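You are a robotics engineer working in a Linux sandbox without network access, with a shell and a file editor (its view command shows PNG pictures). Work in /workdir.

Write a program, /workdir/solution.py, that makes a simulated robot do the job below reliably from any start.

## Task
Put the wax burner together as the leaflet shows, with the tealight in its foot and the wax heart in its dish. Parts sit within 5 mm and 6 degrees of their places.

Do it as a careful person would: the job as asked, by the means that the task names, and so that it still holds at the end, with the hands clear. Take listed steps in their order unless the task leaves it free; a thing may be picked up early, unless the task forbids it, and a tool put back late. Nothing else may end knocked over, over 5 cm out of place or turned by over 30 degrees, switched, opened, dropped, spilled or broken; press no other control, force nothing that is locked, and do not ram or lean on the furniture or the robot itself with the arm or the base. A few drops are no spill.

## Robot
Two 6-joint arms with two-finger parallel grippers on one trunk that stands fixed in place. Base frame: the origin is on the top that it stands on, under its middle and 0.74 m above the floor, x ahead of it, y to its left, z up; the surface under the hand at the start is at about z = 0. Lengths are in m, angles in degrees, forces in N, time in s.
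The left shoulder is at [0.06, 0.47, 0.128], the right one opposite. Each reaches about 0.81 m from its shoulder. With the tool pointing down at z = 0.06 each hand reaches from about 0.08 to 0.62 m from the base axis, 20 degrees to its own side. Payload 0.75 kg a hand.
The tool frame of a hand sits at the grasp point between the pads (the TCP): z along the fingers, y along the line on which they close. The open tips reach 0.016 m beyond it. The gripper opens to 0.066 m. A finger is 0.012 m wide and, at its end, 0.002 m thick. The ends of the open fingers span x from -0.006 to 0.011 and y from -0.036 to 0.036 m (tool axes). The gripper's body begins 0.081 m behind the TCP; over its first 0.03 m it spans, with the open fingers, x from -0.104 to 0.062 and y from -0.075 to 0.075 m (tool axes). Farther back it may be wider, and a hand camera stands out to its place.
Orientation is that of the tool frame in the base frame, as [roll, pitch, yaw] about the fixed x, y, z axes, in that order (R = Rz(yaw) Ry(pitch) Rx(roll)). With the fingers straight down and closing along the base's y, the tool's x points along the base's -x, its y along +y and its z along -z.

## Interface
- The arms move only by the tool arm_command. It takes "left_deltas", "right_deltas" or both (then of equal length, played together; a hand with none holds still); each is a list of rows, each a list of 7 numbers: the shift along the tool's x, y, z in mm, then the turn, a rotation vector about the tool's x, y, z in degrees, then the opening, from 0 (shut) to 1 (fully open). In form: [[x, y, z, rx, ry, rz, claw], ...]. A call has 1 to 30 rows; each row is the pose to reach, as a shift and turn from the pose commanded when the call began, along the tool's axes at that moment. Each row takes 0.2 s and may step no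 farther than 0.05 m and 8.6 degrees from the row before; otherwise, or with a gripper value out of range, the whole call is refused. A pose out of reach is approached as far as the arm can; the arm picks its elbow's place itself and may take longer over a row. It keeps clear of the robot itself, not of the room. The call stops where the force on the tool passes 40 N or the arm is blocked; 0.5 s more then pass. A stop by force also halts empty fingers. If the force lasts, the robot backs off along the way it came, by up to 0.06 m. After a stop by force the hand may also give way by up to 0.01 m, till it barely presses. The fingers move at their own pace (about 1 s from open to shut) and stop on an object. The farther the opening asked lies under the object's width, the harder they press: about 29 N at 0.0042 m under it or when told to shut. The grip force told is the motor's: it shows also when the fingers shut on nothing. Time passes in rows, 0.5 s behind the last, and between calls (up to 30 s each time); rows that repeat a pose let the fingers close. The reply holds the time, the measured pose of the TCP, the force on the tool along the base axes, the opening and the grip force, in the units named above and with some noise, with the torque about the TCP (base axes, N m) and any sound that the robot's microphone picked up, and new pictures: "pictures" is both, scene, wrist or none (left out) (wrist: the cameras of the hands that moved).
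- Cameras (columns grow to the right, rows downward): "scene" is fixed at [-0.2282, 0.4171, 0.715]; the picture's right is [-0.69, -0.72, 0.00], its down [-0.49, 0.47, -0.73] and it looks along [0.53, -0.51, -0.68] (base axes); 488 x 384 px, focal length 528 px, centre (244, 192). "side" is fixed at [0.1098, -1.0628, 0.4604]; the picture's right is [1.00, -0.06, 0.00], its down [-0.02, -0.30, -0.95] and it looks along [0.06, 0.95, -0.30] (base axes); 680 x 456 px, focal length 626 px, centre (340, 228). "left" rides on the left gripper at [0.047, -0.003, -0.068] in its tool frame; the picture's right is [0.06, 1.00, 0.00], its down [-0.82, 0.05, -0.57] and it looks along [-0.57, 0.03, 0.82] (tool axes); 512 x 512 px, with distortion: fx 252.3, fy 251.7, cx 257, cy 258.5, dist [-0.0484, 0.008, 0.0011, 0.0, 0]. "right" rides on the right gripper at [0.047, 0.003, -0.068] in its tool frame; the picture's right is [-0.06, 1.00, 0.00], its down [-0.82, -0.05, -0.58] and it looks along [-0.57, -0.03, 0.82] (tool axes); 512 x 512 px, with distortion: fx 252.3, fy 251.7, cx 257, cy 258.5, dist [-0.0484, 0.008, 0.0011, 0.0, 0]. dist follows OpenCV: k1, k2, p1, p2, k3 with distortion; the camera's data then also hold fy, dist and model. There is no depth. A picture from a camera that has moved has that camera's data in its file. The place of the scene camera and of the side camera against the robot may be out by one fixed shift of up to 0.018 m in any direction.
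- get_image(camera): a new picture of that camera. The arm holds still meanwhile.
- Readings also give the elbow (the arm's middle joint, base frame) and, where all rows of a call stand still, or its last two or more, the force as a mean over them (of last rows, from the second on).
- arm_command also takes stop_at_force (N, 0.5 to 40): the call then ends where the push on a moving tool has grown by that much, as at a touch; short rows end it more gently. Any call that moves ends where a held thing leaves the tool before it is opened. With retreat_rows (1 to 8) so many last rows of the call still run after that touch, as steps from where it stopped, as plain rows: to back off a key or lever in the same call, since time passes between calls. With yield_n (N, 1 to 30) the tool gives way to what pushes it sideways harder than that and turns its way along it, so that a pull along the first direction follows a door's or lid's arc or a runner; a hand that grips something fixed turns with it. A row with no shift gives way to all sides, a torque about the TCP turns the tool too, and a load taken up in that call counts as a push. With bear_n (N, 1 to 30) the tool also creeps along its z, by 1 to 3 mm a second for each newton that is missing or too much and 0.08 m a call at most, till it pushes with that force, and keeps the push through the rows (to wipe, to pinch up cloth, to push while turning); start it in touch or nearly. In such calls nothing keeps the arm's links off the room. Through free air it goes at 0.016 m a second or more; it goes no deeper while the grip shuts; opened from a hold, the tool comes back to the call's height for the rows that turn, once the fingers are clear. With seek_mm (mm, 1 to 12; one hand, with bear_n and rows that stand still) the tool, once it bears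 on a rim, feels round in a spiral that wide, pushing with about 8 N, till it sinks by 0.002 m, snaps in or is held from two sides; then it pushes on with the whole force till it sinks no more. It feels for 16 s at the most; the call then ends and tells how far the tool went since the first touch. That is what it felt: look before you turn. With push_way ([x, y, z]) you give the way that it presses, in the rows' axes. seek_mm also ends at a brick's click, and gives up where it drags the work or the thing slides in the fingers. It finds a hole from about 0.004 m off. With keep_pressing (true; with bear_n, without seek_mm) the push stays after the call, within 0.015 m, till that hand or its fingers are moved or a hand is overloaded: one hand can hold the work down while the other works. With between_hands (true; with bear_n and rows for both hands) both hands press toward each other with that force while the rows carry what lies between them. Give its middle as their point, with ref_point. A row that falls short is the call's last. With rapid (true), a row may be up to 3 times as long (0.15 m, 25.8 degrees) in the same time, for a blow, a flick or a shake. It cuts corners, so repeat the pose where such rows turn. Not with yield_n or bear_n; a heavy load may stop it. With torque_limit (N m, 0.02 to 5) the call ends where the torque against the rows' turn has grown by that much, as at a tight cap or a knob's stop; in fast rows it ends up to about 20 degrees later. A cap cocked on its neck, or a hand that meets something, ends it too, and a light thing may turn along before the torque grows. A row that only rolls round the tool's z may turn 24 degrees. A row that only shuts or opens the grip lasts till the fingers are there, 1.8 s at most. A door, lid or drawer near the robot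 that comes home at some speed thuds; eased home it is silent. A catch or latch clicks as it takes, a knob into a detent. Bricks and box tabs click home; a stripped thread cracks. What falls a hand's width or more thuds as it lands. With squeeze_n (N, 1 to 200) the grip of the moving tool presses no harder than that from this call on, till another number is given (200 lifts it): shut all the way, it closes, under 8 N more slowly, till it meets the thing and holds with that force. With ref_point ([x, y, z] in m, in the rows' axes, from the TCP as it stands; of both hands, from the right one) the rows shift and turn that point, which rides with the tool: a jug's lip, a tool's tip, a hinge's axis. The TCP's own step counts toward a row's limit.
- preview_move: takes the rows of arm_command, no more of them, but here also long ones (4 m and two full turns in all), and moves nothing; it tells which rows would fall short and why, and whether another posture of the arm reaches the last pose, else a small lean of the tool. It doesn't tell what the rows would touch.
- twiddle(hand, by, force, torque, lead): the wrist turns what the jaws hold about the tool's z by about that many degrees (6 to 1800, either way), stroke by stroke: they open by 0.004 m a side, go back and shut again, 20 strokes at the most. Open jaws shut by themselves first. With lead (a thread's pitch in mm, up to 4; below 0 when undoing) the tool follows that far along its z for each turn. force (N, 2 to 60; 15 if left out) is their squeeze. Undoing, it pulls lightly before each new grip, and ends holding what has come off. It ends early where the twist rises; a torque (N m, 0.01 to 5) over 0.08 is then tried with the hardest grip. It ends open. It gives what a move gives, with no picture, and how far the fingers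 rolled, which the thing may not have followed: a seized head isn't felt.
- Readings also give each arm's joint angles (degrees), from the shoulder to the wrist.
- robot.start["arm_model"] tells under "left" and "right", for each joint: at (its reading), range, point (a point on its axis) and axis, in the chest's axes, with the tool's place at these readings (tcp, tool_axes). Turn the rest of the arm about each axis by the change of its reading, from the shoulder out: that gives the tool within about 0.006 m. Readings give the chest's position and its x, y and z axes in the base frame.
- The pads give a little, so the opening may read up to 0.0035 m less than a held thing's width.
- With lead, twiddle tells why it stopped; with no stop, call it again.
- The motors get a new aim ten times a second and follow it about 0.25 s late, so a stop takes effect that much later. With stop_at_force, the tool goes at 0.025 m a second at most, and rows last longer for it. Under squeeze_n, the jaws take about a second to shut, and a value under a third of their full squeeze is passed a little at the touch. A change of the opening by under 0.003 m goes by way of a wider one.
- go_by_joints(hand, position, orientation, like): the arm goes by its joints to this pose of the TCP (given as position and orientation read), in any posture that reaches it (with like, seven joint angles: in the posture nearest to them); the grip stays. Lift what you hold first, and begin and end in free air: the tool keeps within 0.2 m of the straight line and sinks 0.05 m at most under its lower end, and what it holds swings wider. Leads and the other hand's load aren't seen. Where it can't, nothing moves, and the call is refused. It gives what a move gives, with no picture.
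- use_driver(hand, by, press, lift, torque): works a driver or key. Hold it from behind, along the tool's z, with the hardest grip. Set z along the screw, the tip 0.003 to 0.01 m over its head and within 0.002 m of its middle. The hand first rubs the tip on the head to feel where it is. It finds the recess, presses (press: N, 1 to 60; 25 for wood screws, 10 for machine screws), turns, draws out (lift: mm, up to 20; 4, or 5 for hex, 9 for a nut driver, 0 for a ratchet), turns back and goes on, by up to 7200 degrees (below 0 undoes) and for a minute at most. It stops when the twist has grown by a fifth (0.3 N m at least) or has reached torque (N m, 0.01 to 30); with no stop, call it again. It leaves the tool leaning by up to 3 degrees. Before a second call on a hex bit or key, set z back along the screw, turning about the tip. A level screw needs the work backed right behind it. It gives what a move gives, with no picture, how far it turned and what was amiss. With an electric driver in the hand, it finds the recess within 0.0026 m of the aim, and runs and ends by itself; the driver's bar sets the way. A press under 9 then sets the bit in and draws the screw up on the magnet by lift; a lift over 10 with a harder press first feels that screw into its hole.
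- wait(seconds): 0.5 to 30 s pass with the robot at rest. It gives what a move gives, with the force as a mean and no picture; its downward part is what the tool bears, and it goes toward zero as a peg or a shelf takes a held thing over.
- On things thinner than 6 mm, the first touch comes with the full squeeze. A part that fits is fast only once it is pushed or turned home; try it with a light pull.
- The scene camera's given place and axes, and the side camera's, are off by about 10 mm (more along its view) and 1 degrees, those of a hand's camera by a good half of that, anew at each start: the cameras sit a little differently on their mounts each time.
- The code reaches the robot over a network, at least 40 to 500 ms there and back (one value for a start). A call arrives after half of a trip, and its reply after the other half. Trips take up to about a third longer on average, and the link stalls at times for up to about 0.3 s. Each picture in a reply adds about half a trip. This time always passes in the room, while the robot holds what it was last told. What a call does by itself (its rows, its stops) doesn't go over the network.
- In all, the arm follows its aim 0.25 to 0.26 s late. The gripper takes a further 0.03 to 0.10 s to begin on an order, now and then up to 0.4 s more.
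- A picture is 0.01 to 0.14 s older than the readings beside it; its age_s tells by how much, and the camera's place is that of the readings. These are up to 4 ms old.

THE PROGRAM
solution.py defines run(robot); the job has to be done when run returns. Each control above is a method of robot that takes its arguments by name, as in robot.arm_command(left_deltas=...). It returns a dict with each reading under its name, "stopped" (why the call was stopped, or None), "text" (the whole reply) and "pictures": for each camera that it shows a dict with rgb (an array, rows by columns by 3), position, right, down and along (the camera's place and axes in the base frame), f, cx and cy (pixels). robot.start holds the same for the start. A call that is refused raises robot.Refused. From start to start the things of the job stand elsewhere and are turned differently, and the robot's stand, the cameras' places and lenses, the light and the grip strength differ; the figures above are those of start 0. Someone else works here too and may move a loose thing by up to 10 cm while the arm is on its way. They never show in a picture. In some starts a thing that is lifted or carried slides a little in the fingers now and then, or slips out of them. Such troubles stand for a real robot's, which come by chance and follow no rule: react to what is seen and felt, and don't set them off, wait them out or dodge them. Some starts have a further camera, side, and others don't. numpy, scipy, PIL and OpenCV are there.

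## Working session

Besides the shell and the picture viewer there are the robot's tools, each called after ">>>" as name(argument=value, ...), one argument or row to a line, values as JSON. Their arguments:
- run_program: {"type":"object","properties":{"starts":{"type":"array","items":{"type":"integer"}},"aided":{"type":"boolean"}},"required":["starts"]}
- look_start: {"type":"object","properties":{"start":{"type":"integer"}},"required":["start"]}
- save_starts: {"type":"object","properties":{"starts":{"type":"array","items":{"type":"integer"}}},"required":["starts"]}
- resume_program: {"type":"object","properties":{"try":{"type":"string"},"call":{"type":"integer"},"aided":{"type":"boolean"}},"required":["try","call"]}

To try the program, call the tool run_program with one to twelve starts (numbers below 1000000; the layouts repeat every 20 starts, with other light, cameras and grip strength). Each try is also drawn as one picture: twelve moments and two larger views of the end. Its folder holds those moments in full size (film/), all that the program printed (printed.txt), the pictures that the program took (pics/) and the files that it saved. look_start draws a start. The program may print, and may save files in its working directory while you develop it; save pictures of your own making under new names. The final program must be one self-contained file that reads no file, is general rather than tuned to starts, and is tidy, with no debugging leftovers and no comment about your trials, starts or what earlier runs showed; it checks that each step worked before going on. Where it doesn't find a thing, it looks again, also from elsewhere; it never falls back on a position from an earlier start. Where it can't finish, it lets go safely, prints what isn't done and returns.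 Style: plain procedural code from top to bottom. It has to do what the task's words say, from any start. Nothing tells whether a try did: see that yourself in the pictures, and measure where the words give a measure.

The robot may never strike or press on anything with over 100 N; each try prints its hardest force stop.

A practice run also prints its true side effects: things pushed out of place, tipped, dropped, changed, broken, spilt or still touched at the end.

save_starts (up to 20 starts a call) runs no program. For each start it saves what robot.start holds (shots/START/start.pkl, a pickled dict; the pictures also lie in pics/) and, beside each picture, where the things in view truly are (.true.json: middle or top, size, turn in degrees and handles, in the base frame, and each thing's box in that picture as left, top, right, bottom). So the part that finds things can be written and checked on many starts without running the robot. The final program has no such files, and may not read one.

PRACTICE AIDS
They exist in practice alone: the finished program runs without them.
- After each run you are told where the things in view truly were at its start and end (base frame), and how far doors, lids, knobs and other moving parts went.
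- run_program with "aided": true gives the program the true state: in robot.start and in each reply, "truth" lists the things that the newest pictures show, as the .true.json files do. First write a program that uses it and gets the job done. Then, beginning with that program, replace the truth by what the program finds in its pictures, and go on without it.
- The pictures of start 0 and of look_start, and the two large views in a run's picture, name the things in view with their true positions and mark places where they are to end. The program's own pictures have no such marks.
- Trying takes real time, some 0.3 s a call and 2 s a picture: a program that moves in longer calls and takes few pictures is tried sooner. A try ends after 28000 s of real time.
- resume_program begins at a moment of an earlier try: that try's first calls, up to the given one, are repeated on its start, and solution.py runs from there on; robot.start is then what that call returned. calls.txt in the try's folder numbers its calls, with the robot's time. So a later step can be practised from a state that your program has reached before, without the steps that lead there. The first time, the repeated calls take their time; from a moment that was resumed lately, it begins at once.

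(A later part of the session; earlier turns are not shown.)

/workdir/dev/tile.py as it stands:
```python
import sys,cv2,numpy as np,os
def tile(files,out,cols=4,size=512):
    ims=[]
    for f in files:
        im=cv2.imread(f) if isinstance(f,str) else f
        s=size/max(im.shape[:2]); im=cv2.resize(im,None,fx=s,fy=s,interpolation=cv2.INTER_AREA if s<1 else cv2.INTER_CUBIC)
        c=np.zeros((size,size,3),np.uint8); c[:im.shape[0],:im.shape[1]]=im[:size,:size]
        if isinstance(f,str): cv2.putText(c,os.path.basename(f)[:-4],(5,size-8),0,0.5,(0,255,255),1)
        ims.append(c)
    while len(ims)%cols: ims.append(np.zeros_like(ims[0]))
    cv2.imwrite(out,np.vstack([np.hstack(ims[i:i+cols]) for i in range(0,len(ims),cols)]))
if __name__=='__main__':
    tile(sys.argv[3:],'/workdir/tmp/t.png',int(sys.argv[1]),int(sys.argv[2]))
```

View /workdir/tmp/t.png

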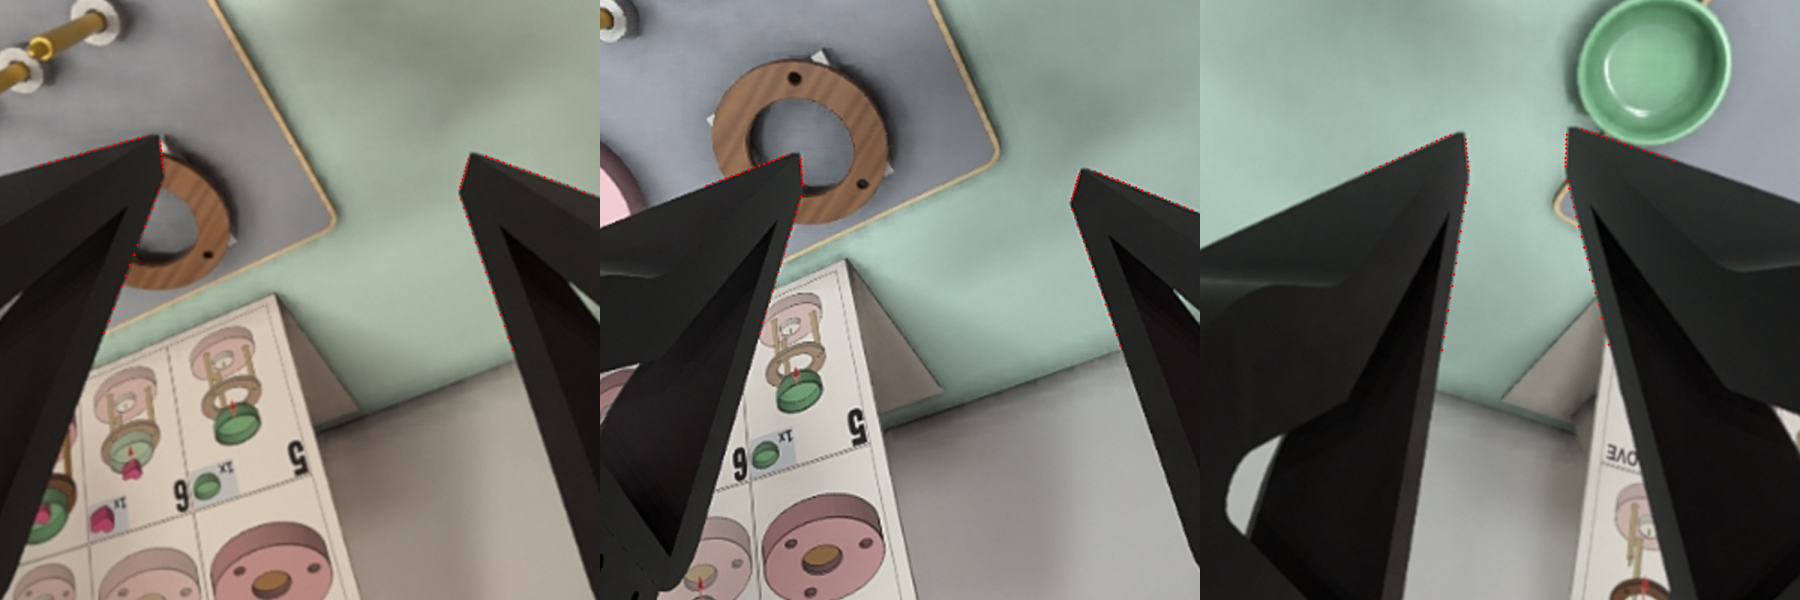

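```bash
cd /workdir; mkdir -p src
cat > src/10_base.py <<'E'
"""Puts the wax burner together: tealight, three legs, ring, dish, heart.

All places are given in the kit frame: its origin is on the table under the middle of
the burner's foot, x points across the board toward the leaflet, z up. Every picture of
a hand camera is matched against the kit's edges, which corrects that arm's readings.
Lengths are in metres and angles in radians; poses are 4 x 4 matrices.
"""
import cv2
import numpy as np
from scipy.spatial.transform import Rotation
import pickle  #DBG

DEG = np.pi / 180
HANDS = ("left", "right")
UP = np.array([0.0, 0.0, 1.0])

# The kit.
BOARD_HALF, BOARD_TOP = np.array([0.1297, 0.2997]), 0.009
MAT_HALF, MAT_TOP = np.array([0.126, 0.2963]), 0.0094
FOOT_RADIUS, FOOT_TOP = 0.062, 0.031
HOLES = [0.046 * np.array([np.cos(a), np.sin(a), 0]) for a in np.radians([0, 120, 240])]
HOLDERS = [np.array([-0.07, y, 0]) for y in (0.13, 0.185, 0.24)]
HOLDER_RADIUS, HOLDER_TOP = 0.0128, 0.026

# The hands.
FULL_OPENING = 0.066
TIP = np.array([0.0037, 0.0, 0.016])  # midway between the finger ends, in the tool frame
JOINT_LAG = np.radians([0.1, 0.55, 0.33, 0.17, 0.2, 0.17])  # how far friction holds a joint back

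arms = {}  # by hand: the arm's model and what has been learnt of its errors
world = {}  # the robot, its last reply and the places of the parts


def note(*words):  #DBG
    np.set_printoptions(suppress=True, linewidth=220, precision=2)  #DBG
    with open("log.txt", "a") as f:  #DBG
        print("[%d]" % world.get("calls", 0), *[round(float(w), 2) if isinstance(w, float) else w for w in words], file=f)  #DBG
#DBG
#DBG
def show(pose):  #DBG
    x = np.r_[pose[:3, 3], Rotation.from_matrix(pose[:3, :3]).as_euler("zyx")[::-1]] if np.ndim(pose) == 2 else pose  #DBG
    return "(" + " ".join("%.1f" % v for v in x[:3] * 1000) + " | " + " ".join("%.1f" % v for v in x[3:] / DEG) + ")"  #DBG
#DBG
#DBG
def keep(name, thing):  #DBG
    def slim(t):  #DBG
        if isinstance(t, dict):  #DBG
            return {k: slim(v) for k, v in t.items() if k not in ("image", "clear", "robot", "reply")}  #DBG
        return [slim(v) for v in t] if isinstance(t, (list, tuple)) else t  #DBG
    with open("keep.pkl", "ab") as f:  #DBG
        pickle.dump((world.get("calls", 0), name, slim(thing)), f)  #DBG
#DBG
#DBG
# ---------------------------------------------------------------- poses

def rot(vector):
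    return cv2.Rodrigues(np.asarray(vector, float))[0]


def frame(axes=np.eye(3), origin=(0, 0, 0)):
    pose = np.eye(4)
    pose[:3, :3], pose[:3, 3] = axes, origin
    return pose


def spin(angle):
    return frame(rot(UP * angle))


def inv(pose):
    return frame(pose[:3, :3].T, -pose[:3, :3].T @ pose[:3, 3])


def apply(pose, points):
    return np.asarray(points) @ pose[:3, :3].T + pose[:3, 3]


def shifted(pose, shift):
    return frame(pose[:3, :3], pose[:3, 3] + shift)


def nudged(pose, step):
    """The pose shifted by step[:3] and turned about its own origin by step[3:]."""
    return frame(rot(step[3:]) @ pose[:3, :3], pose[:3, 3] + step[:3])


def step_between(start, end):
    turn = Rotation.from_matrix(end[:3, :3] @ start[:3, :3].T).as_rotvec()
    return np.r_[end[:3, 3] - start[:3, 3], turn]


def length(vectors):
    return np.linalg.norm(vectors, axis=-1)


def unit(vectors):
    return vectors / (length(vectors)[..., None] + 1e-12)


def tilt_of(pose):
    return np.arccos(np.clip(pose[2, 2], -1, 1))


def spread(shift, turn):
    """Covariance of a pose from its standard deviations, in metres and degrees."""
    return np.diag(np.r_[np.ones(3) * shift, np.ones(3) * turn * DEG] ** 2)


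# ---------------------------------------------------------------- the arms' model

def read_pose(hand):
    reply = world["reply"]
    axes = Rotation.from_euler("xyz", reply[hand + "_orientation"], degrees=True).as_matrix()
    return frame(axes, reply[hand + "_position"])


def opening_of(hand):
    return world["reply"][hand + "_gripper_width"]


def forward(arm, joints):
    """Tool pose for waist, shoulder, elbow, forearm roll, wrist pitch and wrist roll."""
    upper = rot([0, 0, joints[0]]) @ rot([0, joints[1], 0])
    fore = upper @ rot([0, joints[2], 0])
    wrist = fore @ rot([joints[3], 0, 0]) @ rot([0, joints[4], 0]) @ rot([joints[5], 0, 0])
    origin = arm["shoulder"] + arm["links"] @ np.array([upper[:, 0], fore[:, 0], wrist[:, 0]])
    return frame(wrist @ rot([0, np.pi / 2, 0]), origin)


def inverse(arm, pose, near=None):
    """Joints for a tool pose: with the wrist bent downward, or as close as can be to near."""
    upper, fore, hand = arm["links"]
    wrist = pose[:3, 3] - hand * pose[:3, 2] - arm["shoulder"]
    cosine = (wrist @ wrist - upper ** 2 - fore ** 2) / (2 * upper * fore)
    elbow = np.arccos(np.clip(cosine, -1, 1))
    waist = np.arctan2(wrist[1], wrist[0])
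    shoulder = -np.arctan2(wrist[2], length(wrist[:2]))
    shoulder -= np.arctan2(fore * np.sin(elbow), upper + fore * np.cos(elbow))
    rest = rot([0, -shoulder - elbow, 0]) @ rot([0, 0, -waist]) @ pose[:3, :3] @ rot([0, -np.pi / 2, 0])
    joints = np.array([waist, shoulder, elbow, np.arctan2(rest[1, 0], -rest[2, 0]),
                       np.arccos(np.clip(rest[0, 0], -1, 1)), np.arctan2(rest[0, 1], rest[0, 2])])
    if near is None:
        return joints
    flipped = joints * [1, 1, 1, 1, -1, 1] + [0, 0, 0, np.pi, 0, np.pi]
    return near + min(((j - near + np.pi) % (2 * np.pi) - np.pi for j in (joints, flipped)), key=length)


def true_pose(arm, joints, errors):
    """Tool pose in the kit frame. The errors are those of the base, the joints and the tool."""
    base, tool = nudged(np.eye(4), errors[:6]), nudged(np.eye(4), errors[12:])
    return base @ arm["base"] @ forward(arm, joints + errors[6:12]) @ tool


def joints_for(hand, pose, near=None):
    arm = arms[hand]
    errors = arm["errors"]
    base, tool = nudged(np.eye(4), errors[:6]), nudged(np.eye(4), errors[12:])
    return inverse(arm, inv(base @ arm["base"]) @ pose @ inv(tool), near) - errors[6:12]


def tool_pose(hand):
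    arm = arms[hand]
    return true_pose(arm, arm["joints"], arm["errors"])


def shoulder_of(hand):
    return apply(arms[hand]["base"], arms[hand]["shoulder"])


def forget_errors(hand, base):
    deviations = np.r_[0.02, 0.02, 0.005, np.radians([0.4, 0.4, 4]),
                       np.radians([0.6, 0.8, 0.8, 2.5, 2.5, 2.5]), [0.001] * 3, [0.5 * DEG] * 3]
    arms[hand].update(base=base, errors=np.zeros(18), doubt=np.diag(deviations ** 2))


def set_up_arm(hand):
    start = world["reply"]
    model, picture = start["arm_model"][hand], start["pictures"][hand]
    chain = np.array([model["point"][1], model["point"][3], model["point"][5], model["tcp"]])
    axes = Rotation.from_matrix(np.array([picture[k] for k in ("right", "down", "along")]).T)
    arm = arms[hand] = {
        "shoulder": chain[0] + start["chest position"],
        "links": length(np.diff(chain, axis=0)),
        "lens": np.r_[picture["f"], picture["fy"], picture["cx"] - 0.5, picture["cy"] - 0.5, picture["dist"][:4]],
        "mount": inv(read_pose(hand)) @ frame(axes.as_matrix(), picture["position"]),
        "gains": np.ones(3, np.float32),
        "command": read_pose(hand),
        "opening": FULL_OPENING,
        "drive": np.c_[np.zeros(6), JOINT_LAG],  # each joint's sag and lag
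        "drive_doubt": np.tile(np.diag(np.radians([0.3, 0.08]) ** 2), (6, 1, 1)),
        "located": False,
    }
    arm["joints"] = inverse(arm, read_pose(hand))
    forget_errors(hand, np.eye(4))


# ---------------------------------------------------------------- moving

def send(hand, commands, **options):
    """Plays a list of commanded tool poses (robot frame) with the hand's present opening."""
    arm = arms[hand]
    while commands:
        batch, commands = commands[:30], commands[30:]
        rows = []
        for command in batch:
            step = step_between(np.eye(4), inv(arm["command"]) @ command)
            rows.append(np.r_[step[:3] * 1000, step[3:] / DEG, arm["opening"] / FULL_OPENING].tolist())
        reply = world["robot"].arm_command(**{hand + "_deltas": rows}, **({} if commands else options))
        world["calls"] = world.get("calls", 0) + 1  #DBG
        for line in reply["text"].split("\n"):  #DBG
            if not line.startswith(("left_", "right_", "chest", "clock", "left joints", "right joints")): note("TEXT", line)  #DBG
        world["reply"], arm["command"] = reply, batch[-1]
        for side in HANDS:
            arms[side]["joints"] = inverse(arms[side], read_pose(side), arms[side]["joints"])
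        if reply["stopped"]:
            note("STOPPED", reply["stopped"])  #DBG
            arm["command"] = forward(arm, arm["joints"] - arm["drive"][:, 0])
            return False
    return True


def learn_drive(arm, miss, sense, travel):
    """Updates each joint's sag and lag from how far it missed its aim (a Kalman filter)."""
    for joint in range(6):
        doubt = arm["drive_doubt"][joint]
        doubt += np.diag([(0.02 * DEG + 0.008 * travel) ** 2, (0.005 * DEG) ** 2])
        effect = np.array([1, -sense[joint]])
        gain = doubt @ effect / (effect @ doubt @ effect + (0.08 * DEG) ** 2)
        arm["drive"][joint] += gain * np.clip(miss[joint], -DEG, DEG)
        doubt -= np.outer(gain, effect @ doubt)


def move(hand, *goals, speed=0.15, touching=False):
    """Takes the tool through the goals on straight lines; False if the arm was stopped.

    Each joint is commanded ahead by its lag while it turns, and let off at the end, so
    that it neither falls short nor creeps on.
    """
    arm = arms[hand]
    sag, lag = arm["drive"].T
    joints, pose, sense = arm["joints"], tool_pose(hand), np.zeros(6)
    commands, travel = [], 0.0
    for goal in goals:
        first, last = joints, joints_for(hand, goal)
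        shift = goal[:3, 3] - pose[:3, 3]
        swing = np.abs(last - first).sum()
        count = int(max(length(shift) / (0.2 * speed), swing / (7.5 * DEG))) + 1
        for share in np.arange(count + 1) / count:
            share = max(share, 0.2 / count)
            axes = true_pose(arm, first + share * (last - first), arm["errors"])[:3, :3]
            ahead = joints_for(hand, frame(axes, pose[:3, 3] + share * shift), joints)
            sense = np.clip(sense + (ahead - joints) / (0.05 * DEG), -1, 1)
            joints = ahead
            commands.append(forward(arm, joints - sag + lag * sense))
        pose, travel = goal, travel + length(last - first)
    arrived = send(hand, commands + commands[-1:] * 3 + [forward(arm, joints - sag)])
    arm["doubt"][12:, 12:] += spread(0.0003, 0.06) * min(travel, 1.0)
    keep("move", (hand, arm["joints"] - joints, sense, travel, arm["drive"].copy(), touching, goals))  #DBG
    note("  move", hand, show(goal), "miss", show(step_between(goal, tool_pose(hand))), "F", world["reply"][hand + "_ft_force"], "w", opening_of(hand) * 1000)  #DBG
    if arrived and not touching:
        learn_drive(arm, arm["joints"] - joints, sense, travel)
    return arrived


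def set_opening(hand, opening, squeeze=200):
    arm = arms[hand]
    arm["opening"] = float(np.clip(opening, 0, FULL_OPENING))
    send(hand, [arm["command"]] * 5, squeeze_n=squeeze)
    note("  grip", hand, opening * 1000.0, "->", opening_of(hand) * 1000, world["reply"][hand + "_gripper_force"])  #DBG


def pointing(heading, tilt, place):
    """Tool pose at a place, facing along a heading and tilted that way from straight down."""
    return frame(rot(UP * heading) @ rot([0, np.pi - tilt, 0]), place)


E
cat > src/20_vision.py <<'E'
# ---------------------------------------------------------------- pictures

def project(view, points):
    fx, fy, cx, cy, k1, k2, p1, p2 = view["lens"]
    local = apply(inv(view["camera"]), points)
    depth = np.maximum(local[..., 2], 1e-4)
    x, y = np.clip(local[..., 0] / depth, -3, 3), np.clip(local[..., 1] / depth, -3, 3)
    square = x * x + y * y
    radial = 1 + k1 * square + k2 * square ** 2
    return np.stack([fx * (x * radial + 2 * p1 * x * y + p2 * (square + 2 * x * x)) + cx,
                     fy * (y * radial + 2 * p2 * x * y + p1 * (square + 2 * y * y)) + cy], -1)


def colours_at(view, pixels):
    """Colours at a two-dimensional array of pixels."""
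    return cv2.remap(view["image"], pixels.astype(np.float32), None, cv2.INTER_CUBIC,
                     borderMode=cv2.BORDER_REPLICATE).clip(0)


def in_sight(view, pixels):
    rows, columns = view["clear"].shape
    index = np.clip(np.round(pixels).astype(int), 0, [columns - 1, rows - 1])
    return view["clear"][index[..., 1], index[..., 0]]


def tone(colours):
    """Brightness, and the logarithms of red and of blue over green."""
    logs = np.log(colours + 4)
    return colours.mean(-1), logs[..., 0] - logs[..., 1], logs[..., 2] - logs[..., 1]


def is_foot(light, red, blue):
    return (light > 60) & ((red > 0.08) | (light > 230)) & (red < 0.42) & (np.abs(blue) < 0.14)


def is_mat(light, red, blue):
    return (light > 35) & (np.abs(red) < 0.15) & (blue > -0.09) & (blue < 0.2)


def is_board_rim(light, red, blue):
    return (light > 70) & (red > -0.02) & (red < 0.25) & (blue < -0.09) & (blue > -0.45)


def is_wood(light, red, blue):
    return (light > 20) & (red > 0.15) & (blue < -0.1) & (blue > -0.6) & (red + blue > -0.12)


def is_brass(light, red, blue):
    return (light > 20) & (red > -0.02) & (blue < -0.33) & (red + blue < -0.2)


def is_dish(light, red, blue):
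    return (light > 20) & (red < -0.16) & (blue < -0.12)


def is_heart(light, red, blue):
    return (light > 25) & (red > 0.3) & (blue > 0.11)


def is_tealight(light, red, blue):
    return (light > 100) & (red > -0.04) & (red < 0.12) & (blue > -0.17) & (blue < 0.05)


def find_edges(view, pixels, normals, reach, rule):
    """Along each normal, the strongest edge whose inner and outer tones pass the rule."""
    steps = np.arange(-reach - 2.5, reach + 2.51, 0.5)
    lines = pixels[:, None] + normals[:, None] * steps[:, None]
    across = (normals[:, ::-1] * [1, -1])[:, None]
    colours = sum(colours_at(view, lines + side * across) for side in (-0.8, 0, 0.8)) / 3
    slope = length(colours[:, 6:-2] - colours[:, 2:-6])
    before, here, after, steps = slope[:, :-2], slope[:, 1:-1], slope[:, 2:], steps[5:-5]
    peaks = (here >= before) & (here > after) & (here > 8) & rule(tone(colours[:, 1:-9]), tone(colours[:, 9:-1]))
    score = peaks * here * (1 - 0.5 * (steps / reach) ** 2)
    best = np.arange(len(pixels)), score.argmax(1)
    bend = np.maximum(2 * here[best] - before[best] - after[best], 1e-6)
    hits = pixels + normals * (steps[best[1]] + 0.25 * (after[best] - before[best]) / bend)[:, None]
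    return hits, (score[best] > 0) & in_sight(view, hits)


def match_outline(view, outline, pose, reach):
    """Pairs outline points with edges: the points, their edges, their normals and the number in sight."""
    pairs, tried = [(np.zeros((0, 3)), np.zeros((0, 2)), np.zeros((0, 2)))], 0
    for points, outward, along, rule in outline(apply(inv(pose), view["camera"][:3, 3])):
        pixels, out, ahead = (project(view, apply(pose, points + 1e-4 * d)) for d in (0, outward, along))
        normals = unit((ahead - pixels)[:, ::-1] * [1, -1])
        normals *= np.sign((normals * (out - pixels)).sum(1))[:, None]
        seen = in_sight(view, pixels)
        if seen.any():
            hits, found = find_edges(view, pixels[seen], normals[seen], reach, rule)
            pairs.append((points[seen][found], hits[found], normals[seen][found]))
            tried += seen.sum()
    return [np.vstack(column) for column in zip(*pairs)] + [tried]


def fit_pose(outline, guess, doubt, views, reaches=(8, 5, 3, 2)):
    """Fits an outline to the edges in the views, starting from a guess with that covariance.

    Gives the pose, its covariance, and for each view the number and share of matched points.
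    """
    pose, prior = guess, np.linalg.inv(doubt)
    for reach in reaches:
        matches = [match_outline(view, outline, pose, reach) for view in views]
        for scale in np.array([1, 0.6, 0.4, 0.25, 0.2]) * reach:
            weight, pull, counts = prior.copy(), prior @ step_between(pose, guess), []
            for view, (points, hits, normals, _) in zip(views, matches):
                placed = apply(pose, points)
                pixels = project(view, placed)
                misses = ((hits - pixels) * normals).sum(1)
                slope = np.stack([((project(view, placed + 1e-5 * axis) - pixels) * normals).sum(1) / 1e-5
                                  for axis in np.eye(3)], 1)
                slope = np.c_[slope, np.cross(placed - pose[:3, 3], slope)]
                trust = 1 / (1 + (misses / scale) ** 2) / max(0.6, scale) ** 2
                weight += slope.T @ (slope * trust[:, None])
                pull += slope.T @ (misses * trust)
                counts.append((np.abs(misses) < 1).sum())
            pose = nudged(pose, np.linalg.solve(weight, pull))
    counts = np.array(counts)
    return pose, np.linalg.inv(weight), counts, counts / np.maximum([m[3] for m in matches], 1)


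def top_view(view, height, low, high, cell):
    """The picture laid on a level plane: its points, their colours, and which are in sight."""
    x, y = np.meshgrid(np.arange(low[0], high[0], cell), np.arange(low[1], high[1], cell), indexing="ij")
    points = np.stack([x, y, np.full_like(x, height)], -1)
    pixels = project(view, points)
    return points, colours_at(view, pixels), in_sight(view, pixels)


# ---------------------------------------------------------------- outlines
# An outline gives, for the eye's place in the thing's frame, a list of edges:
# points, outward directions, directions along the edge, and a rule for the tones.

def circle(middle, radius, count):
    angles = np.arange(count) * 2 * np.pi / count
    outward = np.c_[np.cos(angles), np.sin(angles), np.zeros(count)]
    return middle + radius * outward, outward, np.cross(UP, outward)


def arc(middle, radius, count, eye, low, high):
    """That part of a circle whose outward direction faces the eye by between low and high."""
    points, outward, along = circle(middle, radius, count)
    facing = (unit(eye - points) * outward).sum(1)
    chosen = (facing > low) & (facing < high)
    return points[chosen], outward[chosen], along[chosen]


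def segment(start, end, outward, count):
    points = np.linspace(start, end, count + 2)[1:-1]
    return points, np.tile(outward, (count, 1)), np.tile(unit(points[1] - points[0]), (count, 1))


def kit_outline(eye):
    top = UP * FOOT_TOP
    edges = [(*arc(top, FOOT_RADIUS - 0.0002, 120, eye, -1, -0.02),
              lambda inner, outer: is_foot(*inner) & is_mat(*outer) & (inner[0] > outer[0])),
             (*arc(top, FOOT_RADIUS, 120, eye, 0.15, 1),
              lambda inner, outer: is_foot(*inner) & is_foot(*outer) & (inner[0] > outer[0]))]
    for hole in HOLES:
        edges.append((*arc(top + hole, 0.0062, 20, eye, -0.1, 1),
                      lambda inner, outer: is_foot(*outer) & (inner[0] < 0.8 * outer[0]) & (inner[2] > -0.2)))
    for holder in HOLDERS:
        edges.append((*circle(holder + UP * HOLDER_TOP, HOLDER_RADIUS, 16),
                      lambda inner, outer: (inner[0] > 1.1 * outer[0]) & (inner[2] > -0.2) & is_mat(*outer)))
    for outward in np.array([[1, 0, 0], [-1, 0, 0], [0, 1, 0], [0, -1, 0]]):
        half = np.cross(UP, outward) * np.r_[MAT_HALF - 0.012, 0]
        count = int(length(half) / 0.004)
        middle = outward * np.r_[MAT_HALF, 0] + UP * MAT_TOP
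        edges.append((*segment(middle - half, middle + half, outward, count),
                      lambda inner, outer: is_mat(*inner) & is_board_rim(*outer)))
        middle = outward * np.r_[BOARD_HALF, 0] + UP * BOARD_TOP
        if (middle - eye) @ outward > 0:
            edges.append((*segment(middle - half, middle + half, outward, count),
                          lambda inner, outer: is_board_rim(*inner) & (outer[1] < inner[1] - 0.06)))
    return edges


def finger_corners(side, opening):
    """A finger's silhouette, from its back over its end to its inner face, in the tool frame."""
    corners = np.array([[13.81, 13.21, -10], [8.65, 1.61, 16], [8.65, 0, 16], [-1.29, 0, 16], [-14.37, 3.66, -20]])
    return (corners / 1000 + [0, opening / 2, 0]) * [1, side, 1]


def finger_edges(opening):
    edges = []
    for side in (1, -1):
        back, end, near, far, inside = finger_corners(side, opening)
        for edge in (segment(back, end, UP, 16), segment(near, far, [0, -side, 0], 6),
                     segment(far, inside, [0, -side, 0], 16)):
            edges.append((*edge, lambda inner, outer: (inner[0] < 90) & (outer[0] > inner[0] + 20)))
    return edges


# ---------------------------------------------------------------- where the hands are

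def clear_of_fingers(hand, shape):
    """Mask of the picture without its border and the hand's own fingers."""
    own = {"camera": arms[hand]["mount"], "lens": arms[hand]["lens"]}
    hidden = np.ones(shape, np.uint8)
    hidden[1:-1, 1:-1] = 0
    for side in (1, -1):
        back, end, near, far, inside = finger_corners(side, opening_of(hand))
        root = end + 1.7 * (back - end)
        border = project(own, [root + [0, side * 0.1, 0], root, end, near, far, inside, far + 2.2 * (inside - far)])
        border = np.vstack([border, [border[-1, 0], 2 * shape[0]], [border[0, 0], 2 * shape[0]]])
        cv2.fillPoly(hidden, [np.round(border).astype(np.int32)], 1)
    return cv2.dilate(hidden, np.ones((7, 7), np.uint8)) == 0


def look(hand):
    """A new view from the hand's camera, placed in the kit frame."""
    arm = arms[hand]
    image = world["robot"].get_image(camera=hand)["pictures"][hand]["rgb"] * arm["gains"]
    world["calls"] = world.get("calls", 0) + 1  #DBG
    view = {"image": image, "lens": arm["lens"], "camera": tool_pose(hand) @ arm["mount"],
            "clear": clear_of_fingers(hand, image.shape[:2])}
    view["id"] = world["calls"]  #DBG
    cv2.imwrite("v%03d.png" % view["id"], np.dstack([(image / arm["gains"])[..., ::-1].round(), 254 + view["clear"]]).astype(np.uint8))  #DBG
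    view.update(hand=hand, gains=arm["gains"].copy())  #DBG
    if arm["located"]:
        correct_arm(hand, view, (6, 3, 2))
    keep("view", (view, arm))  #DBG
    return view


def correct_arm(hand, view, reaches):
    """Updates the arm's errors from where the view shows the kit (a Kalman filter)."""
    arm = arms[hand]
    arm["doubt"][12:, 12:] += spread(0.0002, 0.05)
    tool = tool_pose(hand)
    effect = np.array([step_between(np.eye(4), tool @ inv(true_pose(arm, arm["joints"], arm["errors"] + change)))
                       for change in 1e-5 * np.eye(18)]).T / 1e-5
    before = effect @ arm["doubt"] @ effect.T
    kit, after, counts, shares = fit_pose(kit_outline, np.eye(4), before, [view], reaches)
    if counts[0] < 30 or shares[0] < 0.2:
        note("  kit NOT SEEN", hand, counts, shares)  #DBG
        return 0.0
    gain = arm["doubt"] @ effect.T @ np.linalg.inv(before)
    arm["errors"] += gain @ step_between(np.eye(4), kit)
    arm["doubt"] -= gain @ (before - after) @ gain.T
    arm["errors"] += gain @ step_between(np.eye(4), tool_pose(hand) @ inv(tool) @ kit)
    view["camera"] = tool_pose(hand) @ arm["mount"]
    note("  kit", hand, counts, shares, "tool moved", show(step_between(tool, tool_pose(hand))))  #DBG
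    return shares[0]


def find_mount(hand):
    """Finds where the camera sits on the hand from how it sees the open fingers."""
    arm = arms[hand]
    view = look(hand)
    view.update(camera=arm["mount"], clear=np.ones_like(view["clear"]))
    edges = finger_edges(opening_of(hand))
    points, outward = (np.vstack([edge[k] for edge in edges]) for k in (0, 1))
    shifts = np.mgrid[-20:21:1.5, -20:21:1.5, -36:46:3].reshape(3, -1).T / 1000 @ arm["mount"][:3, :3].T
    inner, outer = (np.log(colours_at(view, project(view, points + side * outward + shifts[:, None])).mean(-1) + 10)
                    for side in (-0.0015, 0.0015))
    guess = frame(origin=shifts[np.clip(outer - inner, -0.7, 0.7).sum(1).argmax()])
    fingers, _, _, shares = fit_pose(lambda eye: edges, guess, spread(0.01, 0.4), [view])
    note("mount", hand, show(guess), show(inv(fingers)), shares)  #DBG
    if shares[0] > 0.6:
        arm["mount"] = inv(fingers) @ arm["mount"]
    return shares[0] > 0.6


def spot_kit(view):
    """Rough pose of the kit in a view placed in the robot's frame, or None."""
    cell = 0.004
    points, colours, seen = top_view(view, FOOT_TOP, (-0.02, -0.42), (0.58, 0.42), cell)
    _, red, blue = tone(colours)
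    tints = np.dstack([(tint - np.median(tint[seen])) * seen for tint in (red, blue)])
    radius = length(np.mgrid[-19:20, -19:20].T) * cell
    pattern = np.dstack([0.2 * (radius < FOOT_RADIUS), -0.35 * (radius < 0.02)])
    score = cv2.matchTemplate(tints.astype(np.float32), pattern.astype(np.float32), cv2.TM_CCOEFF_NORMED)
    row, column = np.unravel_index(score.argmax(), score.shape)
    middle = points[row + 19, column + 19] * [1, 1, 0]
    note("spot kit", score.max().item(), middle * 1000)  #DBG
    if score.max() < 0.55:
        return None
    # The holes are the darkest spots of the foot; the board's front edge faces the robot.
    poses = [shifted(spin(angle), middle) for angle in np.radians(np.arange(-60, 60, 2))]
    spots = np.vstack([np.outer(np.linspace(0.85, 1.15, 7), hole) for hole in HOLES]) + UP * FOOT_TOP
    light = colours_at(view, project(view, np.array([apply(pose, spots) for pose in poses])))
    return poses[light.mean((1, 2)).argmin()]


def balance_colours(hand, view):
    """Sets the camera's colour gains so that the mat around the foot is grey."""
    pixels = project(view, np.array([circle(UP * MAT_TOP, radius, 60)[0] for radius in (0.095, 0.105, 0.115)]))
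    colours = colours_at(view, pixels)[in_sight(view, pixels)] + 4
    gains = (np.median(colours[:, 1:2] / colours, axis=0) * [1, 1, 1.02]).astype(np.float32)
    arms[hand]["gains"] = arms[hand]["gains"] * gains
    view["image"] = view["image"] * gains
    note("gains", hand, arms[hand]["gains"])  #DBG


def locate_kit(hand):
    """Looks for the kit from above, from several places if need be, and ties the arm to it."""
    arm = arms[hand]
    side = np.sign(arm["shoulder"][1])
    for x, y in ((0.25, 0.12), (0.3, 0.06), (0.2, 0.04), (0.34, 0.2), (0.18, 0.2)):
        move(hand, pointing(-side * 20 * DEG, 0, [x, side * y, 0.25]))
        view = look(hand)
        kit = spot_kit(view)
        if kit is None:
            continue
        forget_errors(hand, inv(kit))
        view["camera"] = tool_pose(hand) @ arm["mount"]
        balance_colours(hand, view)
        if correct_arm(hand, view, (14, 14, 10, 8, 5, 3, 2)) > 0.45:
            arm["located"] = True
            return True
        forget_errors(hand, np.eye(4))
        arm["gains"] = np.ones(3, np.float32)
    return False


def park(hand):
    """Takes the hand up and to its own side."""
    arm = arms[hand]
    side = np.sign(arm["shoulder"][1])
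    tool = tool_pose(hand)
    move(hand, shifted(tool, UP * max(0.0, 0.19 - tool[2, 3])),
         arm["base"] @ pointing(-side * 20 * DEG, 0, [0.26, side * 0.38, 0.24]))


E
cat > dev/build.py <<'E'
import sys,glob
final='--final' in sys.argv
exp=[a for a in sys.argv[1:] if a.endswith('.py')]
s=''.join(open(f).read() for f in sorted(glob.glob('/workdir/src/*.py')))
open('/workdir/dev/core.py','w').write(s)
if final: s=''.join(l for l in s.splitlines(True) if not l.rstrip().endswith('#DBG'))
for e in exp: s+='\n\n'+open(e).read()
open('/workdir/solution.py','w').write(s.rstrip()+'\n')
compile(s,'solution.py','exec')
E
cat > dev/exp4.py <<'E'
def run(robot):
    world.update(robot=robot,reply=robot.start)
    T={t['name']:t for t in robot.start['truth']}
    F=np.array(T['wooden ring']['centre'])-[0.05,0.185,0.027]
    keep('truth',(T,F))
    for h in HANDS: set_up_arm(h)
    for h in HANDS: park(h); find_mount(h)
    def head(h,p): d=p-shoulder_of(h); return np.arctan2(d[1],d[0])
    for h in HANDS:
        note(h,'located',locate_kit(h),F)
        for yaw,tilt,z in((0,20,.14),(40,5,.17),(-40,25,.15)):
            move(h,pointing(head(h,np.zeros(3))+yaw*DEG,tilt*DEG,[0,0,z])); look(h)
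        if h=='left': park(h)
    for n in('green wax dish','white tealight','large pink wax heart'):
        c=np.array(T[n]['centre'])-F
        for yaw,tilt,d in((0,0,.09),(0,-15,.05),(-50,0,.05),(50,5,.05),(0,30,.06),(10,40,.08)):
            P=pointing(head(h,c)+yaw*DEG,tilt*DEG,c); P=shifted(P,-P[:3,2]*d)
            move(h,P); keep('part',(n,look(h)))
        move(h,shifted(P,UP*.06))
    P=pointing(head(h,np.zeros(3)),15*DEG,[0,-.02,0.10]); move(h,P)
    for d in([0,0,-.02],[0,0,0],[.001,0,0],[0,.001,0],[0,0,-.004],[-.001,-.001,0],[0,0,.002],[0,0,-.008]):
        P=shifted(P,d); move(h,P,speed=0.03); keep('part',('foot',look(h)))
    set_opening(h,0)
    P=pointing(head(h,np.zeros(3)),0,[0,-.08,0.035]); move(h,shifted(P,UP*.04)); move(h,P); move(h,shifted(P,[0,.025,0]),touching=True,speed=.03); look(h); move(h,P);move(h,shifted(P,UP*.1))
E
python3 dev/build.py dev/exp4.py
```

```text
(no output)
```

>>> run_program(
  starts=[2],
  aided=true,
)

```text
start 2: the program ran to its end; ended at 225 s after 89 calls; force stops 0; side effects: none; picture: runs/005_start2/film.png
truly, at the start (base frame, m): white tealight middle [0.252, -0.017, 0.017], turned -51.0 degrees; brass leg middle [0.153, 0.22, 0.058], turned -90.0 degrees; brass leg middle [0.153, 0.275, 0.058], turned -90.0 degrees; brass leg middle [0.153, 0.33, 0.058], turned -90.0 degrees; wooden ring middle [0.273, 0.275, 0.027], turned -60.0 degrees; green wax dish middle [0.216, -0.131, 0.024], turned 118.0 degrees; large pink wax heart middle [0.124, -0.184, 0.017], turned 86.0 degrees; wax burner leaflet middle [0.469, 0.033, 0.133], turned -90.0 degrees; burner foot middle [0.223, 0.09, 0.02], turned -90.0 degrees; wax burner board middle [0.223, 0.09, 0.013], turned -90.0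 degrees
truly, at the end (base frame, m): white tealight middle [0.252, -0.017, 0.017], turned -51.0 degrees; brass leg middle [0.153, 0.22, 0.058], turned -90.0 degrees; brass leg middle [0.153, 0.275, 0.058], turned -90.0 degrees; brass leg middle [0.153, 0.33, 0.058], turned -90.0 degrees; wooden ring middle [0.273, 0.275, 0.027], turned -60.0 degrees; green wax dish middle [0.216, -0.131, 0.024], turned 118.0 degrees; large pink wax heart middle [0.124, -0.184, 0.017], turned 86.0 degrees; burner foot middle [0.225, 0.099, 0.02], turned -89.0 degrees; wax burner board middle [0.223, 0.09, 0.013], turned -90.0 degrees; wax burner leaflet middle [0.469, 0.033, 0.133], turned -90.0 degrees
```

```bash
cd /workdir; d=$(ls -d runs/*/ | tail -1); echo $d; (head -32 $d/log.txt; tail -26 $d/log.txt) | sed 's/ w [0-9.]*$//; s/  */ /g'
```

```text
runs/005_start2/
[1] move left (260.0 380.0 240.0 | 180.0 0.0 -160.0) miss (-0.4 -0.8 0.1 | -0.1 -0.4 0.1) F [1.4, 0.9, 0.4]
[2] mount left (-13.6 9.3 15.8 | -0.0 0.0 0.0) (13.9 -10.2 -17.5 | -0.2 -0.2 -0.0) [0.99]
[4] move right (260.0 -380.0 240.0 | -180.0 0.0 160.0) miss (-1.4 -2.1 -0.6 | 0.5 -0.2 -0.3) F [0.0, -0.3, -0.8]
[5] mount right (-6.1 2.1 6.8 | -0.0 0.0 0.0) (6.4 -0.7 -8.7 | -0.1 -0.1 0.7) [1.]
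[6] move left (250.0 120.0 250.0 | 180.0 0.0 -160.0) miss (1.1 0.8 -3.2 | 1.0 0.2 -0.1) F [-1.6, 3.2, -1.8]
[7] spot kit 0.92 [220. 72. 0.]
[7] gains left [1.03 1. 0.97]
[7] kit left [340] [0.99] tool moved (1.5 -7.6 1.5 | 2.3 0.8 0.6)
[7] left located True [0.22 0.09 0. ]
[8] move left (0.0 0.0 140.0 | 161.1 6.7 -108.8) miss (1.4 1.8 -2.6 | 0.3 -0.2 0.1) F [-0.4, 0.8, -1.3]
[9] kit left [260] [0.86] tool moved (0.6 -1.8 -0.5 | 0.2 -0.3 -0.1)
[10] move left (0.0 0.0 170.0 | 177.5 4.3 -149.8) miss (-0.3 0.2 0.1 | 0.2 -0.0 0.2) F [-1.8, 2.7, -2.6]
[11] kit left [267] [0.97] tool moved (0.2 0.1 0.1 | 0.0 -0.0 -0.1)
[12] move left (0.0 0.0 150.0 | 156.4 -8.4 -71.6) miss (1.6 -1.7 0.7 | -0.4 -0.2 0.1) F [1.2, -1.2, 0.3]
[13] kit left [256] [0.82] tool moved (0.2 0.1 0.2 | -0.2 0.1 0.1)
[15] move left (50.7 306.4 240.0 | 180.0 0.0 -158.0) miss (-3.2 -1.8 2.5 | -0.9 -0.4 -0.3) F [-0.6, 0.2, -1.3]
[16] move right (250.0 -120.0 250.0 | -180.0 0.0 160.0) miss (-2.8 1.2 -2.5 | -0.6 -0.2 0.2) F [-1.0, -1.7, -1.5]
[17] spot kit 0.94 [228. 68. 0.]
[17] gains right [1.05 1. 0.99]
[17] kit right [278] [0.96] tool moved (1.6 -17.6 0.5 | 2.2 0.5 0.2)
[17] right located True [0.22 0.09 0. ]
[18] move right (0.0 0.0 140.0 | -160.8 5.8 106.3) miss (0.6 0.3 -0.9 | -0.6 -0.2 -0.1) F [-1.0, -4.3, -1.1]
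[19] kit right [244] [0.79] tool moved (0.8 -0.3 -0.7 | -0.1 -0.2 0.0)
[20] move right (0.0 0.0 170.0 | -175.4 -1.9 67.4) miss (-4.4 -12.5 -4.5 | 0.6 0.1 0.3) F [0.0, -2.6, -0.4]
[21] kit right [298] [0.8] tool moved (0.7 2.3 1.1 | -0.0 0.1 -0.0)
[23] move right (0.0 0.0 150.0 | -165.9 20.8 144.7) miss (-0.1 0.8 -11.5 | -0.9 0.2 -0.3) F [0.6, 4.2, 1.3]
[24] kit right [218] [0.9] tool moved (0.7 0.0 -0.5 | -0.1 -0.0 -0.1)
[25] move right (-7.0 -221.0 114.0 | 180.0 0.0 116.9) miss (-0.9 1.7 4.1 | 0.4 -0.1 0.1) F [-0.9, -0.1, -1.0]
[26] kit right [290] [0.85] tool moved (-0.7 0.2 0.2 | 0.0 0.1 -0.0)
[27] move right (-1.1 -209.5 72.3 | 166.6 -6.7 116.1) miss (-0.2 0.4 1.0 | 0.4 0.3 -0.1) F [-0.3, -0.5, -0.7]
[28] kit right [229] [1.] tool moved (0.1 0.1 -0.1 | -0.0 -0.0 0.0)
[29] move right (-7.0 -221.0 74.0 | 180.0 0.0 166.9) miss (1.0 -0.4 -0.9 | -0.1 -0.2 -0.2) F [-2.1, -0.7, -1.4]
[63] kit right [267] [0.55] tool moved (0.1 0.1 0.2 | 0.0 0.0 -0.0)
[64] move right (-103.1 -325.3 138.3 | -140.1 3.0 93.5) miss (-0.1 -1.7 -1.3 | -0.4 0.4 -0.1) F [-0.6, -0.5, 0.0]
[66] move right (0.0 -20.0 100.0 | -165.7 4.4 106.8) miss (1.0 -0.2 -4.9 | -0.9 -0.5 -0.6) F [0.0, 0.9, 0.6]
[67] move right (0.0 -20.0 80.0 | -165.7 4.4 106.8) miss (-0.1 1.0 0.6 | -0.0 -0.2 -0.1) F [0.3, 2.4, -0.2]
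[68] kit right [188] [0.73] tool moved (0.4 -0.3 -0.8 | 0.0 -0.0 0.0)
[69] move right (0.0 -20.0 80.0 | -165.7 4.4 106.8) miss (0.1 -0.0 -0.8 | -0.1 -0.2 -0.1) F [-0.3, 1.3, 0.0]
[70] kit right [188] [0.73] tool moved (0.1 0.2 0.2 | 0.0 0.0 0.0)
[71] move right (1.0 -20.0 80.0 | -165.7 4.4 106.8) miss (0.0 0.3 -0.5 | 0.1 0.2 -0.1) F [0.4, 4.0, 0.7]
[72] kit right [189] [0.73] tool moved (-0.1 -0.1 -0.3 | -0.0 -0.0 0.0)
[73] move right (1.0 -19.0 80.0 | -165.7 4.4 106.8) miss (-0.9 -0.9 0.3 | -0.0 0.0 -0.1) F [-2.6, -4.5, -1.2]
[74] kit right [187] [0.72] tool moved (0.2 0.2 0.1 | 0.0 -0.0 0.0)
[75] move right (1.0 -19.0 76.0 | -165.7 4.4 106.8) miss (-0.3 -0.0 -1.0 | -0.0 -0.0 0.0) F [-1.4, -0.9, -0.7]
[76] kit right [184] [0.73] tool moved (-0.1 -0.1 0.2 | 0.0 -0.0 -0.0)
[77] move right (0.0 -20.0 76.0 | -165.7 4.4 106.8) miss (-0.2 -1.8 -4.6 | -0.5 0.1 0.0) F [-1.1, -3.7, -1.1]
[78] kit right [174] [0.69] tool moved (-0.0 0.1 -0.1 | 0.0 -0.0 -0.0)
[79] move right (0.0 -20.0 78.0 | -165.7 4.4 106.8) miss (-0.0 -0.3 -3.1 | -0.4 0.1 -0.1) F [0.7, 2.2, 0.0]
[80] kit right [178] [0.71] tool moved (-0.1 -0.1 0.1 | 0.0 0.0 0.0)
[81] move right (0.0 -20.0 70.0 | -165.7 4.4 106.8) miss (-0.3 -1.3 -0.9 | -0.2 0.2 -0.0) F [0.1, -2.6, -0.2]
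[82] kit right [166] [0.68] tool moved (-0.0 0.0 -0.0 | -0.0 -0.0 0.0)
[83] grip right 0.0 -> 0.0 24.9
[84] move right (0.0 -80.0 75.0 | -180.0 0.0 107.3) miss (-0.4 -0.1 -2.5 | 0.0 -0.1 -0.3) F [0.7, 2.0, -1.0]
[85] move right (0.0 -80.0 35.0 | -180.0 0.0 107.3) miss (0.0 1.5 3.1 | 0.3 -0.1 0.1) F [0.0, 2.1, 0.0]
[86] move right (0.0 -55.0 35.0 | -180.0 0.0 107.3) miss (3.9 -4.4 2.7 | -0.7 0.2 -0.1) F [-1.1, -8.9, 0.3]
[87] kit NOT SEEN right [7] [0.15]
[88] move right (0.0 -80.0 35.0 | -180.0 0.0 107.3) miss (-0.1 0.4 -2.8 | -0.3 0.2 -0.0) F [2.1, 5.4, -0.7]
[89] move right (0.0 -80.0 135.0 | -180.0 0.0 107.3) miss (-0.2 -0.7 0.9 | 0.2 0.0 0.1) F [0.5, 2.1, 0.2]
```

```bash
cd /workdir; cat > dev/ld.py <<'E'
import pickle,cv2,numpy as np,glob,sys,os
np.set_printoptions(suppress=True,linewidth=220,precision=2)
def rdir(d=None):
    if d is None: return sorted(glob.glob('/workdir/runs/*/'))[-1]
    return d if os.path.isdir(str(d)) and '/' in d else sorted(glob.glob(f'/workdir/runs/*{d}/' if '_' in str(d) else f'/workdir/runs/*_start{d}/'))[-1]
def load(d=None):
    K=[]
    with open(rdir(d)+'keep.pkl','rb') as f:
        while True:
            try: K.append(pickle.load(f))
            except EOFError: return K
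def full(v,d=None):
    im=cv2.imread(rdir(d)+'v%03d.png'%v['id'],-1)
    return dict(v,image=np.ascontiguousarray(im[...,2::-1])*v['gains'],clear=im[...,3]==255)
E
cd dev; python3 - <<'E' | sed 's/  */ /g'
from ld import *
for c,n,t in load():
    if n=='move' and (c in(18,20,23,25) or 60<c<83): print(c,np.degrees(t[1]),t[2].round(1),round(t[3],2),np.degrees(t[4][1:3,0]),np.degrees(t[4][:,1]))
E
sed -n '18,24p;66,78p' ../runs/005_start2/calls.txt | tr '\n' ';'
```

```text
18 [ 0.1 0.58 -0.94 -0.46 0.91 0.24] [ 1. 1. -1. -1. -1. -1.] 1.04 [-0.52 0.85] [0.08 0.54 0.33 0.17 0.2 0.16]
20 [-0.04 -2.13 4.02 0.21 -2.38 -0.39] [-1. -1. -1. 1. 1. -1.] 1.34 [ 0.04 -0.07] [0.08 0.54 0.33 0.17 0.24 0.17]
23 [ 0.05 1.19 -0.08 -0.07 -0.04 0.36] [ 1. -1. 1. -1. -1. 1.] 1.88 [-0.92 0.92] [0.08 0.51 0.33 0.16 0.27 0.17]
25 [ 0.16 -0.32 -0.43 0.14 0.33 0.03] [-1. -1. 1. 1. 1. -1.] 1.38 [0.07 0.84] [0.07 0.51 0.34 0.16 0.27 0.16]
62 [ 0.23 -0.09 0.06 1.95 -0.48 -1.73] [-1. -1. 1. 1. -1. -1.] 1.44 [-0.68 0.37] [ 0.05 0.53 0.36 -0.01 0.26 -0.03]
64 [-0.52 -0.01 0.07 0.36 0.66 -0.4 ] [ 1. -1. -1. -1. 1. 1.] 0.66 [-0.77 0.43] [ 0.05 0.53 0.36 -0.02 0.26 -0.04]
66 [ 0.21 0.73 -0.44 -0.97 0.41 1.04] [ 1. 1. -1. -1. 1. 1.] 2.25 [-0.77 0.49] [ 0.07 0.53 0.36 -0. 0.22 -0.02]
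67 [ 0.11 0.15 -0.38 -0.23 0.2 0.25] [-1. 1. 1. 1. -1. -1.] 0.08 [-0.05 0.05] [ 0.07 0.52 0.36 -0. 0.22 -0.02]
69 [ 0.06 0.07 0.03 -0.24 -0.07 0.19] [-1. -1. 1. 1. 0.1 -1. ] 0.01 [ 0.04 -0.16] [0.08 0.52 0.43 0.04 0.27 0.02]
71 [-0.06 0.02 0.07 0.22 -0.18 -0.05] [-1. -0.5 -1. 1. 1. -1. ] 0.01 [ 0.07 -0.15] [0.09 0.54 0.43 0.06 0.27 0.04]
73 [ 0.08 -0.25 0.38 -0.04 -0.1 0.17] [ 1. 1. -1. -1. 1. 1.] 0.01 [ 0.08 -0.13] [0.09 0.55 0.44 0.04 0.3 0.04]
75 [ 0.03 0.04 0.13 -0.01 -0.15 0.01] [-1. 1. 1. 0.7 -1. -1. ] 0.01 [ 0.01 -0.03] [0.07 0.58 0.48 0.04 0.31 0.01]
77 [-0.03 0.22 0.43 0.01 -0.13 -0.06] [ 0.7 -1. 1. -0.2 -1. 1. ] 0.01 [0.02 0.01] [0.08 0.58 0.46 0.04 0.29 0.01]
79 [ 0.01 0.37 -0.12 -0.04 0.15 0.09] [ 0.4 -1. -1. 0.3 1. 0.6] 0.01 [0.08 0.12] [0.08 0.61 0.43 0.04 0.27 0.02]
81 [-0.05 -0.04 0.2 0.14 0.11 -0.04] [ 0.2 1. 1. -0.6 -1. -0.4] 0.03 [0.18 0.08] [0.08 0.65 0.42 0.04 0.25 0.01]
18 59.1 s arm_command;19 59.2 s get_image;20 65.3 s arm_command;21 65.5 s get_image;22 72.3 s arm_command;23 73.6 s arm_command;24 73.8 s get_image;66 192.2 s arm_command;67 194.4 s arm_command;68 194.6 s get_image;69 196.6 s arm_command;70 196.8 s get_image;71 198.8 s arm_command;72 198.9 s get_image;73 200.9 s arm_command;74 201.1 s get_image;75 203.1 s arm_command;76 203.3 s get_image;77 205.2 s arm_command;78 205.4 s get_image;
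```

```bash
cd /workdir; cat > dev/exp5.py <<'E'
def run(robot):
    world.update(robot=robot,reply=robot.start)
    for h in HANDS: set_up_arm(h)
    park('right'); h='left'; arm=arms[h]
    move(h,pointing(-62*DEG,20*DEG,[0.27,0.03,0.13])); q0=arm['joints'].copy()
    rng=np.random.default_rng(0); D=[]
    for i in range(260):
        q=arm['joints'].copy(); t0=world['reply']['clock']
        u=rng.uniform(-1,1,6)*np.radians([.6,1.5,1.1,.8,.8,.8])-0.1*(q-q0)
        last=inverse(arm,arm['command'],q)
        if i<130: send(h,[forward(arm,q+u)]*3)
        else: send(h,[forward(arm,last+(q+u-last)*s) for s in(.3,.55,.75,.88,.96,1,1)])
        D.append(np.r_[u,arm['joints']-q,world['reply']['clock']-t0])
    keep('id',np.array(D))
E
python3 dev/build.py dev/exp5.py
cat > dev/plot.py <<'E'
import cv2,numpy as np
from tile import tile
def scat(sets,xr,yr,grid=0.25,title='',S=400):
    im=np.full((S,S,3),255,np.uint8); f=lambda x,y:(int((x-xr[0])/(xr[1]-xr[0])*S),int(S-(y-yr[0])/(yr[1]-yr[0])*S))
    for g in np.arange(-200,200)*grid:
        c=(0,0,0) if abs(g)<1e-9 else (220,220,220); cv2.line(im,f(g,yr[0]),f(g,yr[1]),c); cv2.line(im,f(xr[0],g),f(xr[1],g),c)
    for (x,y),c in zip(sets,[(255,0,0),(0,0,255),(0,160,0),(200,0,200),(0,150,200),(100,100,0)]*9):
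        for a,b in zip(x,y): cv2.circle(im,f(a,b),2 if len(x)<200 else 1,c,-1)
    cv2.putText(im,title,(5,15),0,.5,(0,0,0)); return im
E
```

```text
(no output)
```

>>> run_program(
  starts=[0],
  aided=true,
)

```text
start 0: the program ran to its end; ended at 438 s after 263 calls; force stops 0; side effects: none; picture: runs/006_start0/film.png
truly, at the start (base frame, m): white tealight middle [0.28, -0.239, 0.017], turned 4.0 degrees; brass leg middle [0.203, 0.17, 0.058], turned -90.0 degrees; brass leg middle [0.203, 0.225, 0.058], turned -90.0 degrees; brass leg middle [0.203, 0.28, 0.058], turned -90.0 degrees; wooden ring middle [0.323, 0.225, 0.027], turned -60.0 degrees; green wax dish middle [0.289, -0.161, 0.024], turned 91.0 degrees; large pink wax heart middle [0.163, -0.039, 0.017], turned -38.0 degrees; burner foot middle [0.273, 0.04, 0.02], turned -90.0 degrees; wax burner board middle [0.273, 0.04, 0.013], turned -90.0 degrees; wax burner leaflet middle [0.531, 0.049, 0.133], turned -91.0 degrees
truly, at the end (base frame, m): white tealight middle [0.28, -0.239, 0.017], turned 4.0 degrees; brass leg middle [0.203, 0.17, 0.058], turned -90.0 degrees; brass leg middle [0.203, 0.225, 0.058], turned -90.0 degrees; brass leg middle [0.203, 0.28, 0.058], turned -90.0 degrees; wooden ring middle [0.323, 0.225, 0.027], turned -60.0 degrees; green wax dish middle [0.289, -0.161, 0.024], turned 91.0 degrees; large pink wax heart middle [0.163, -0.039, 0.017], turned -38.0 degrees; burner foot middle [0.273, 0.04, 0.02], turned -90.0 degrees; wax burner board middle [0.273, 0.04, 0.013], turned -90.0 degrees; wax burner leaflet middle [0.531, 0.049, 0.133], turned -91.0 degrees
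```

```bash
cd /workdir/dev; python3 - <<'E'
from ld import *
from plot import *
D=np.degrees([t for c,n,t in load() if n=='id'][0])
tile([scat([(D[:130,j],D[:130,6+j]),(D[130:,j],D[130:,6+j])],(-r,r),(-r,r),title=str(j)) for j,r in enumerate([.8,1.7,1.3,1,1,1])],'/workdir/tmp/t.png',3,400)
E
```

```text
(no output)
```

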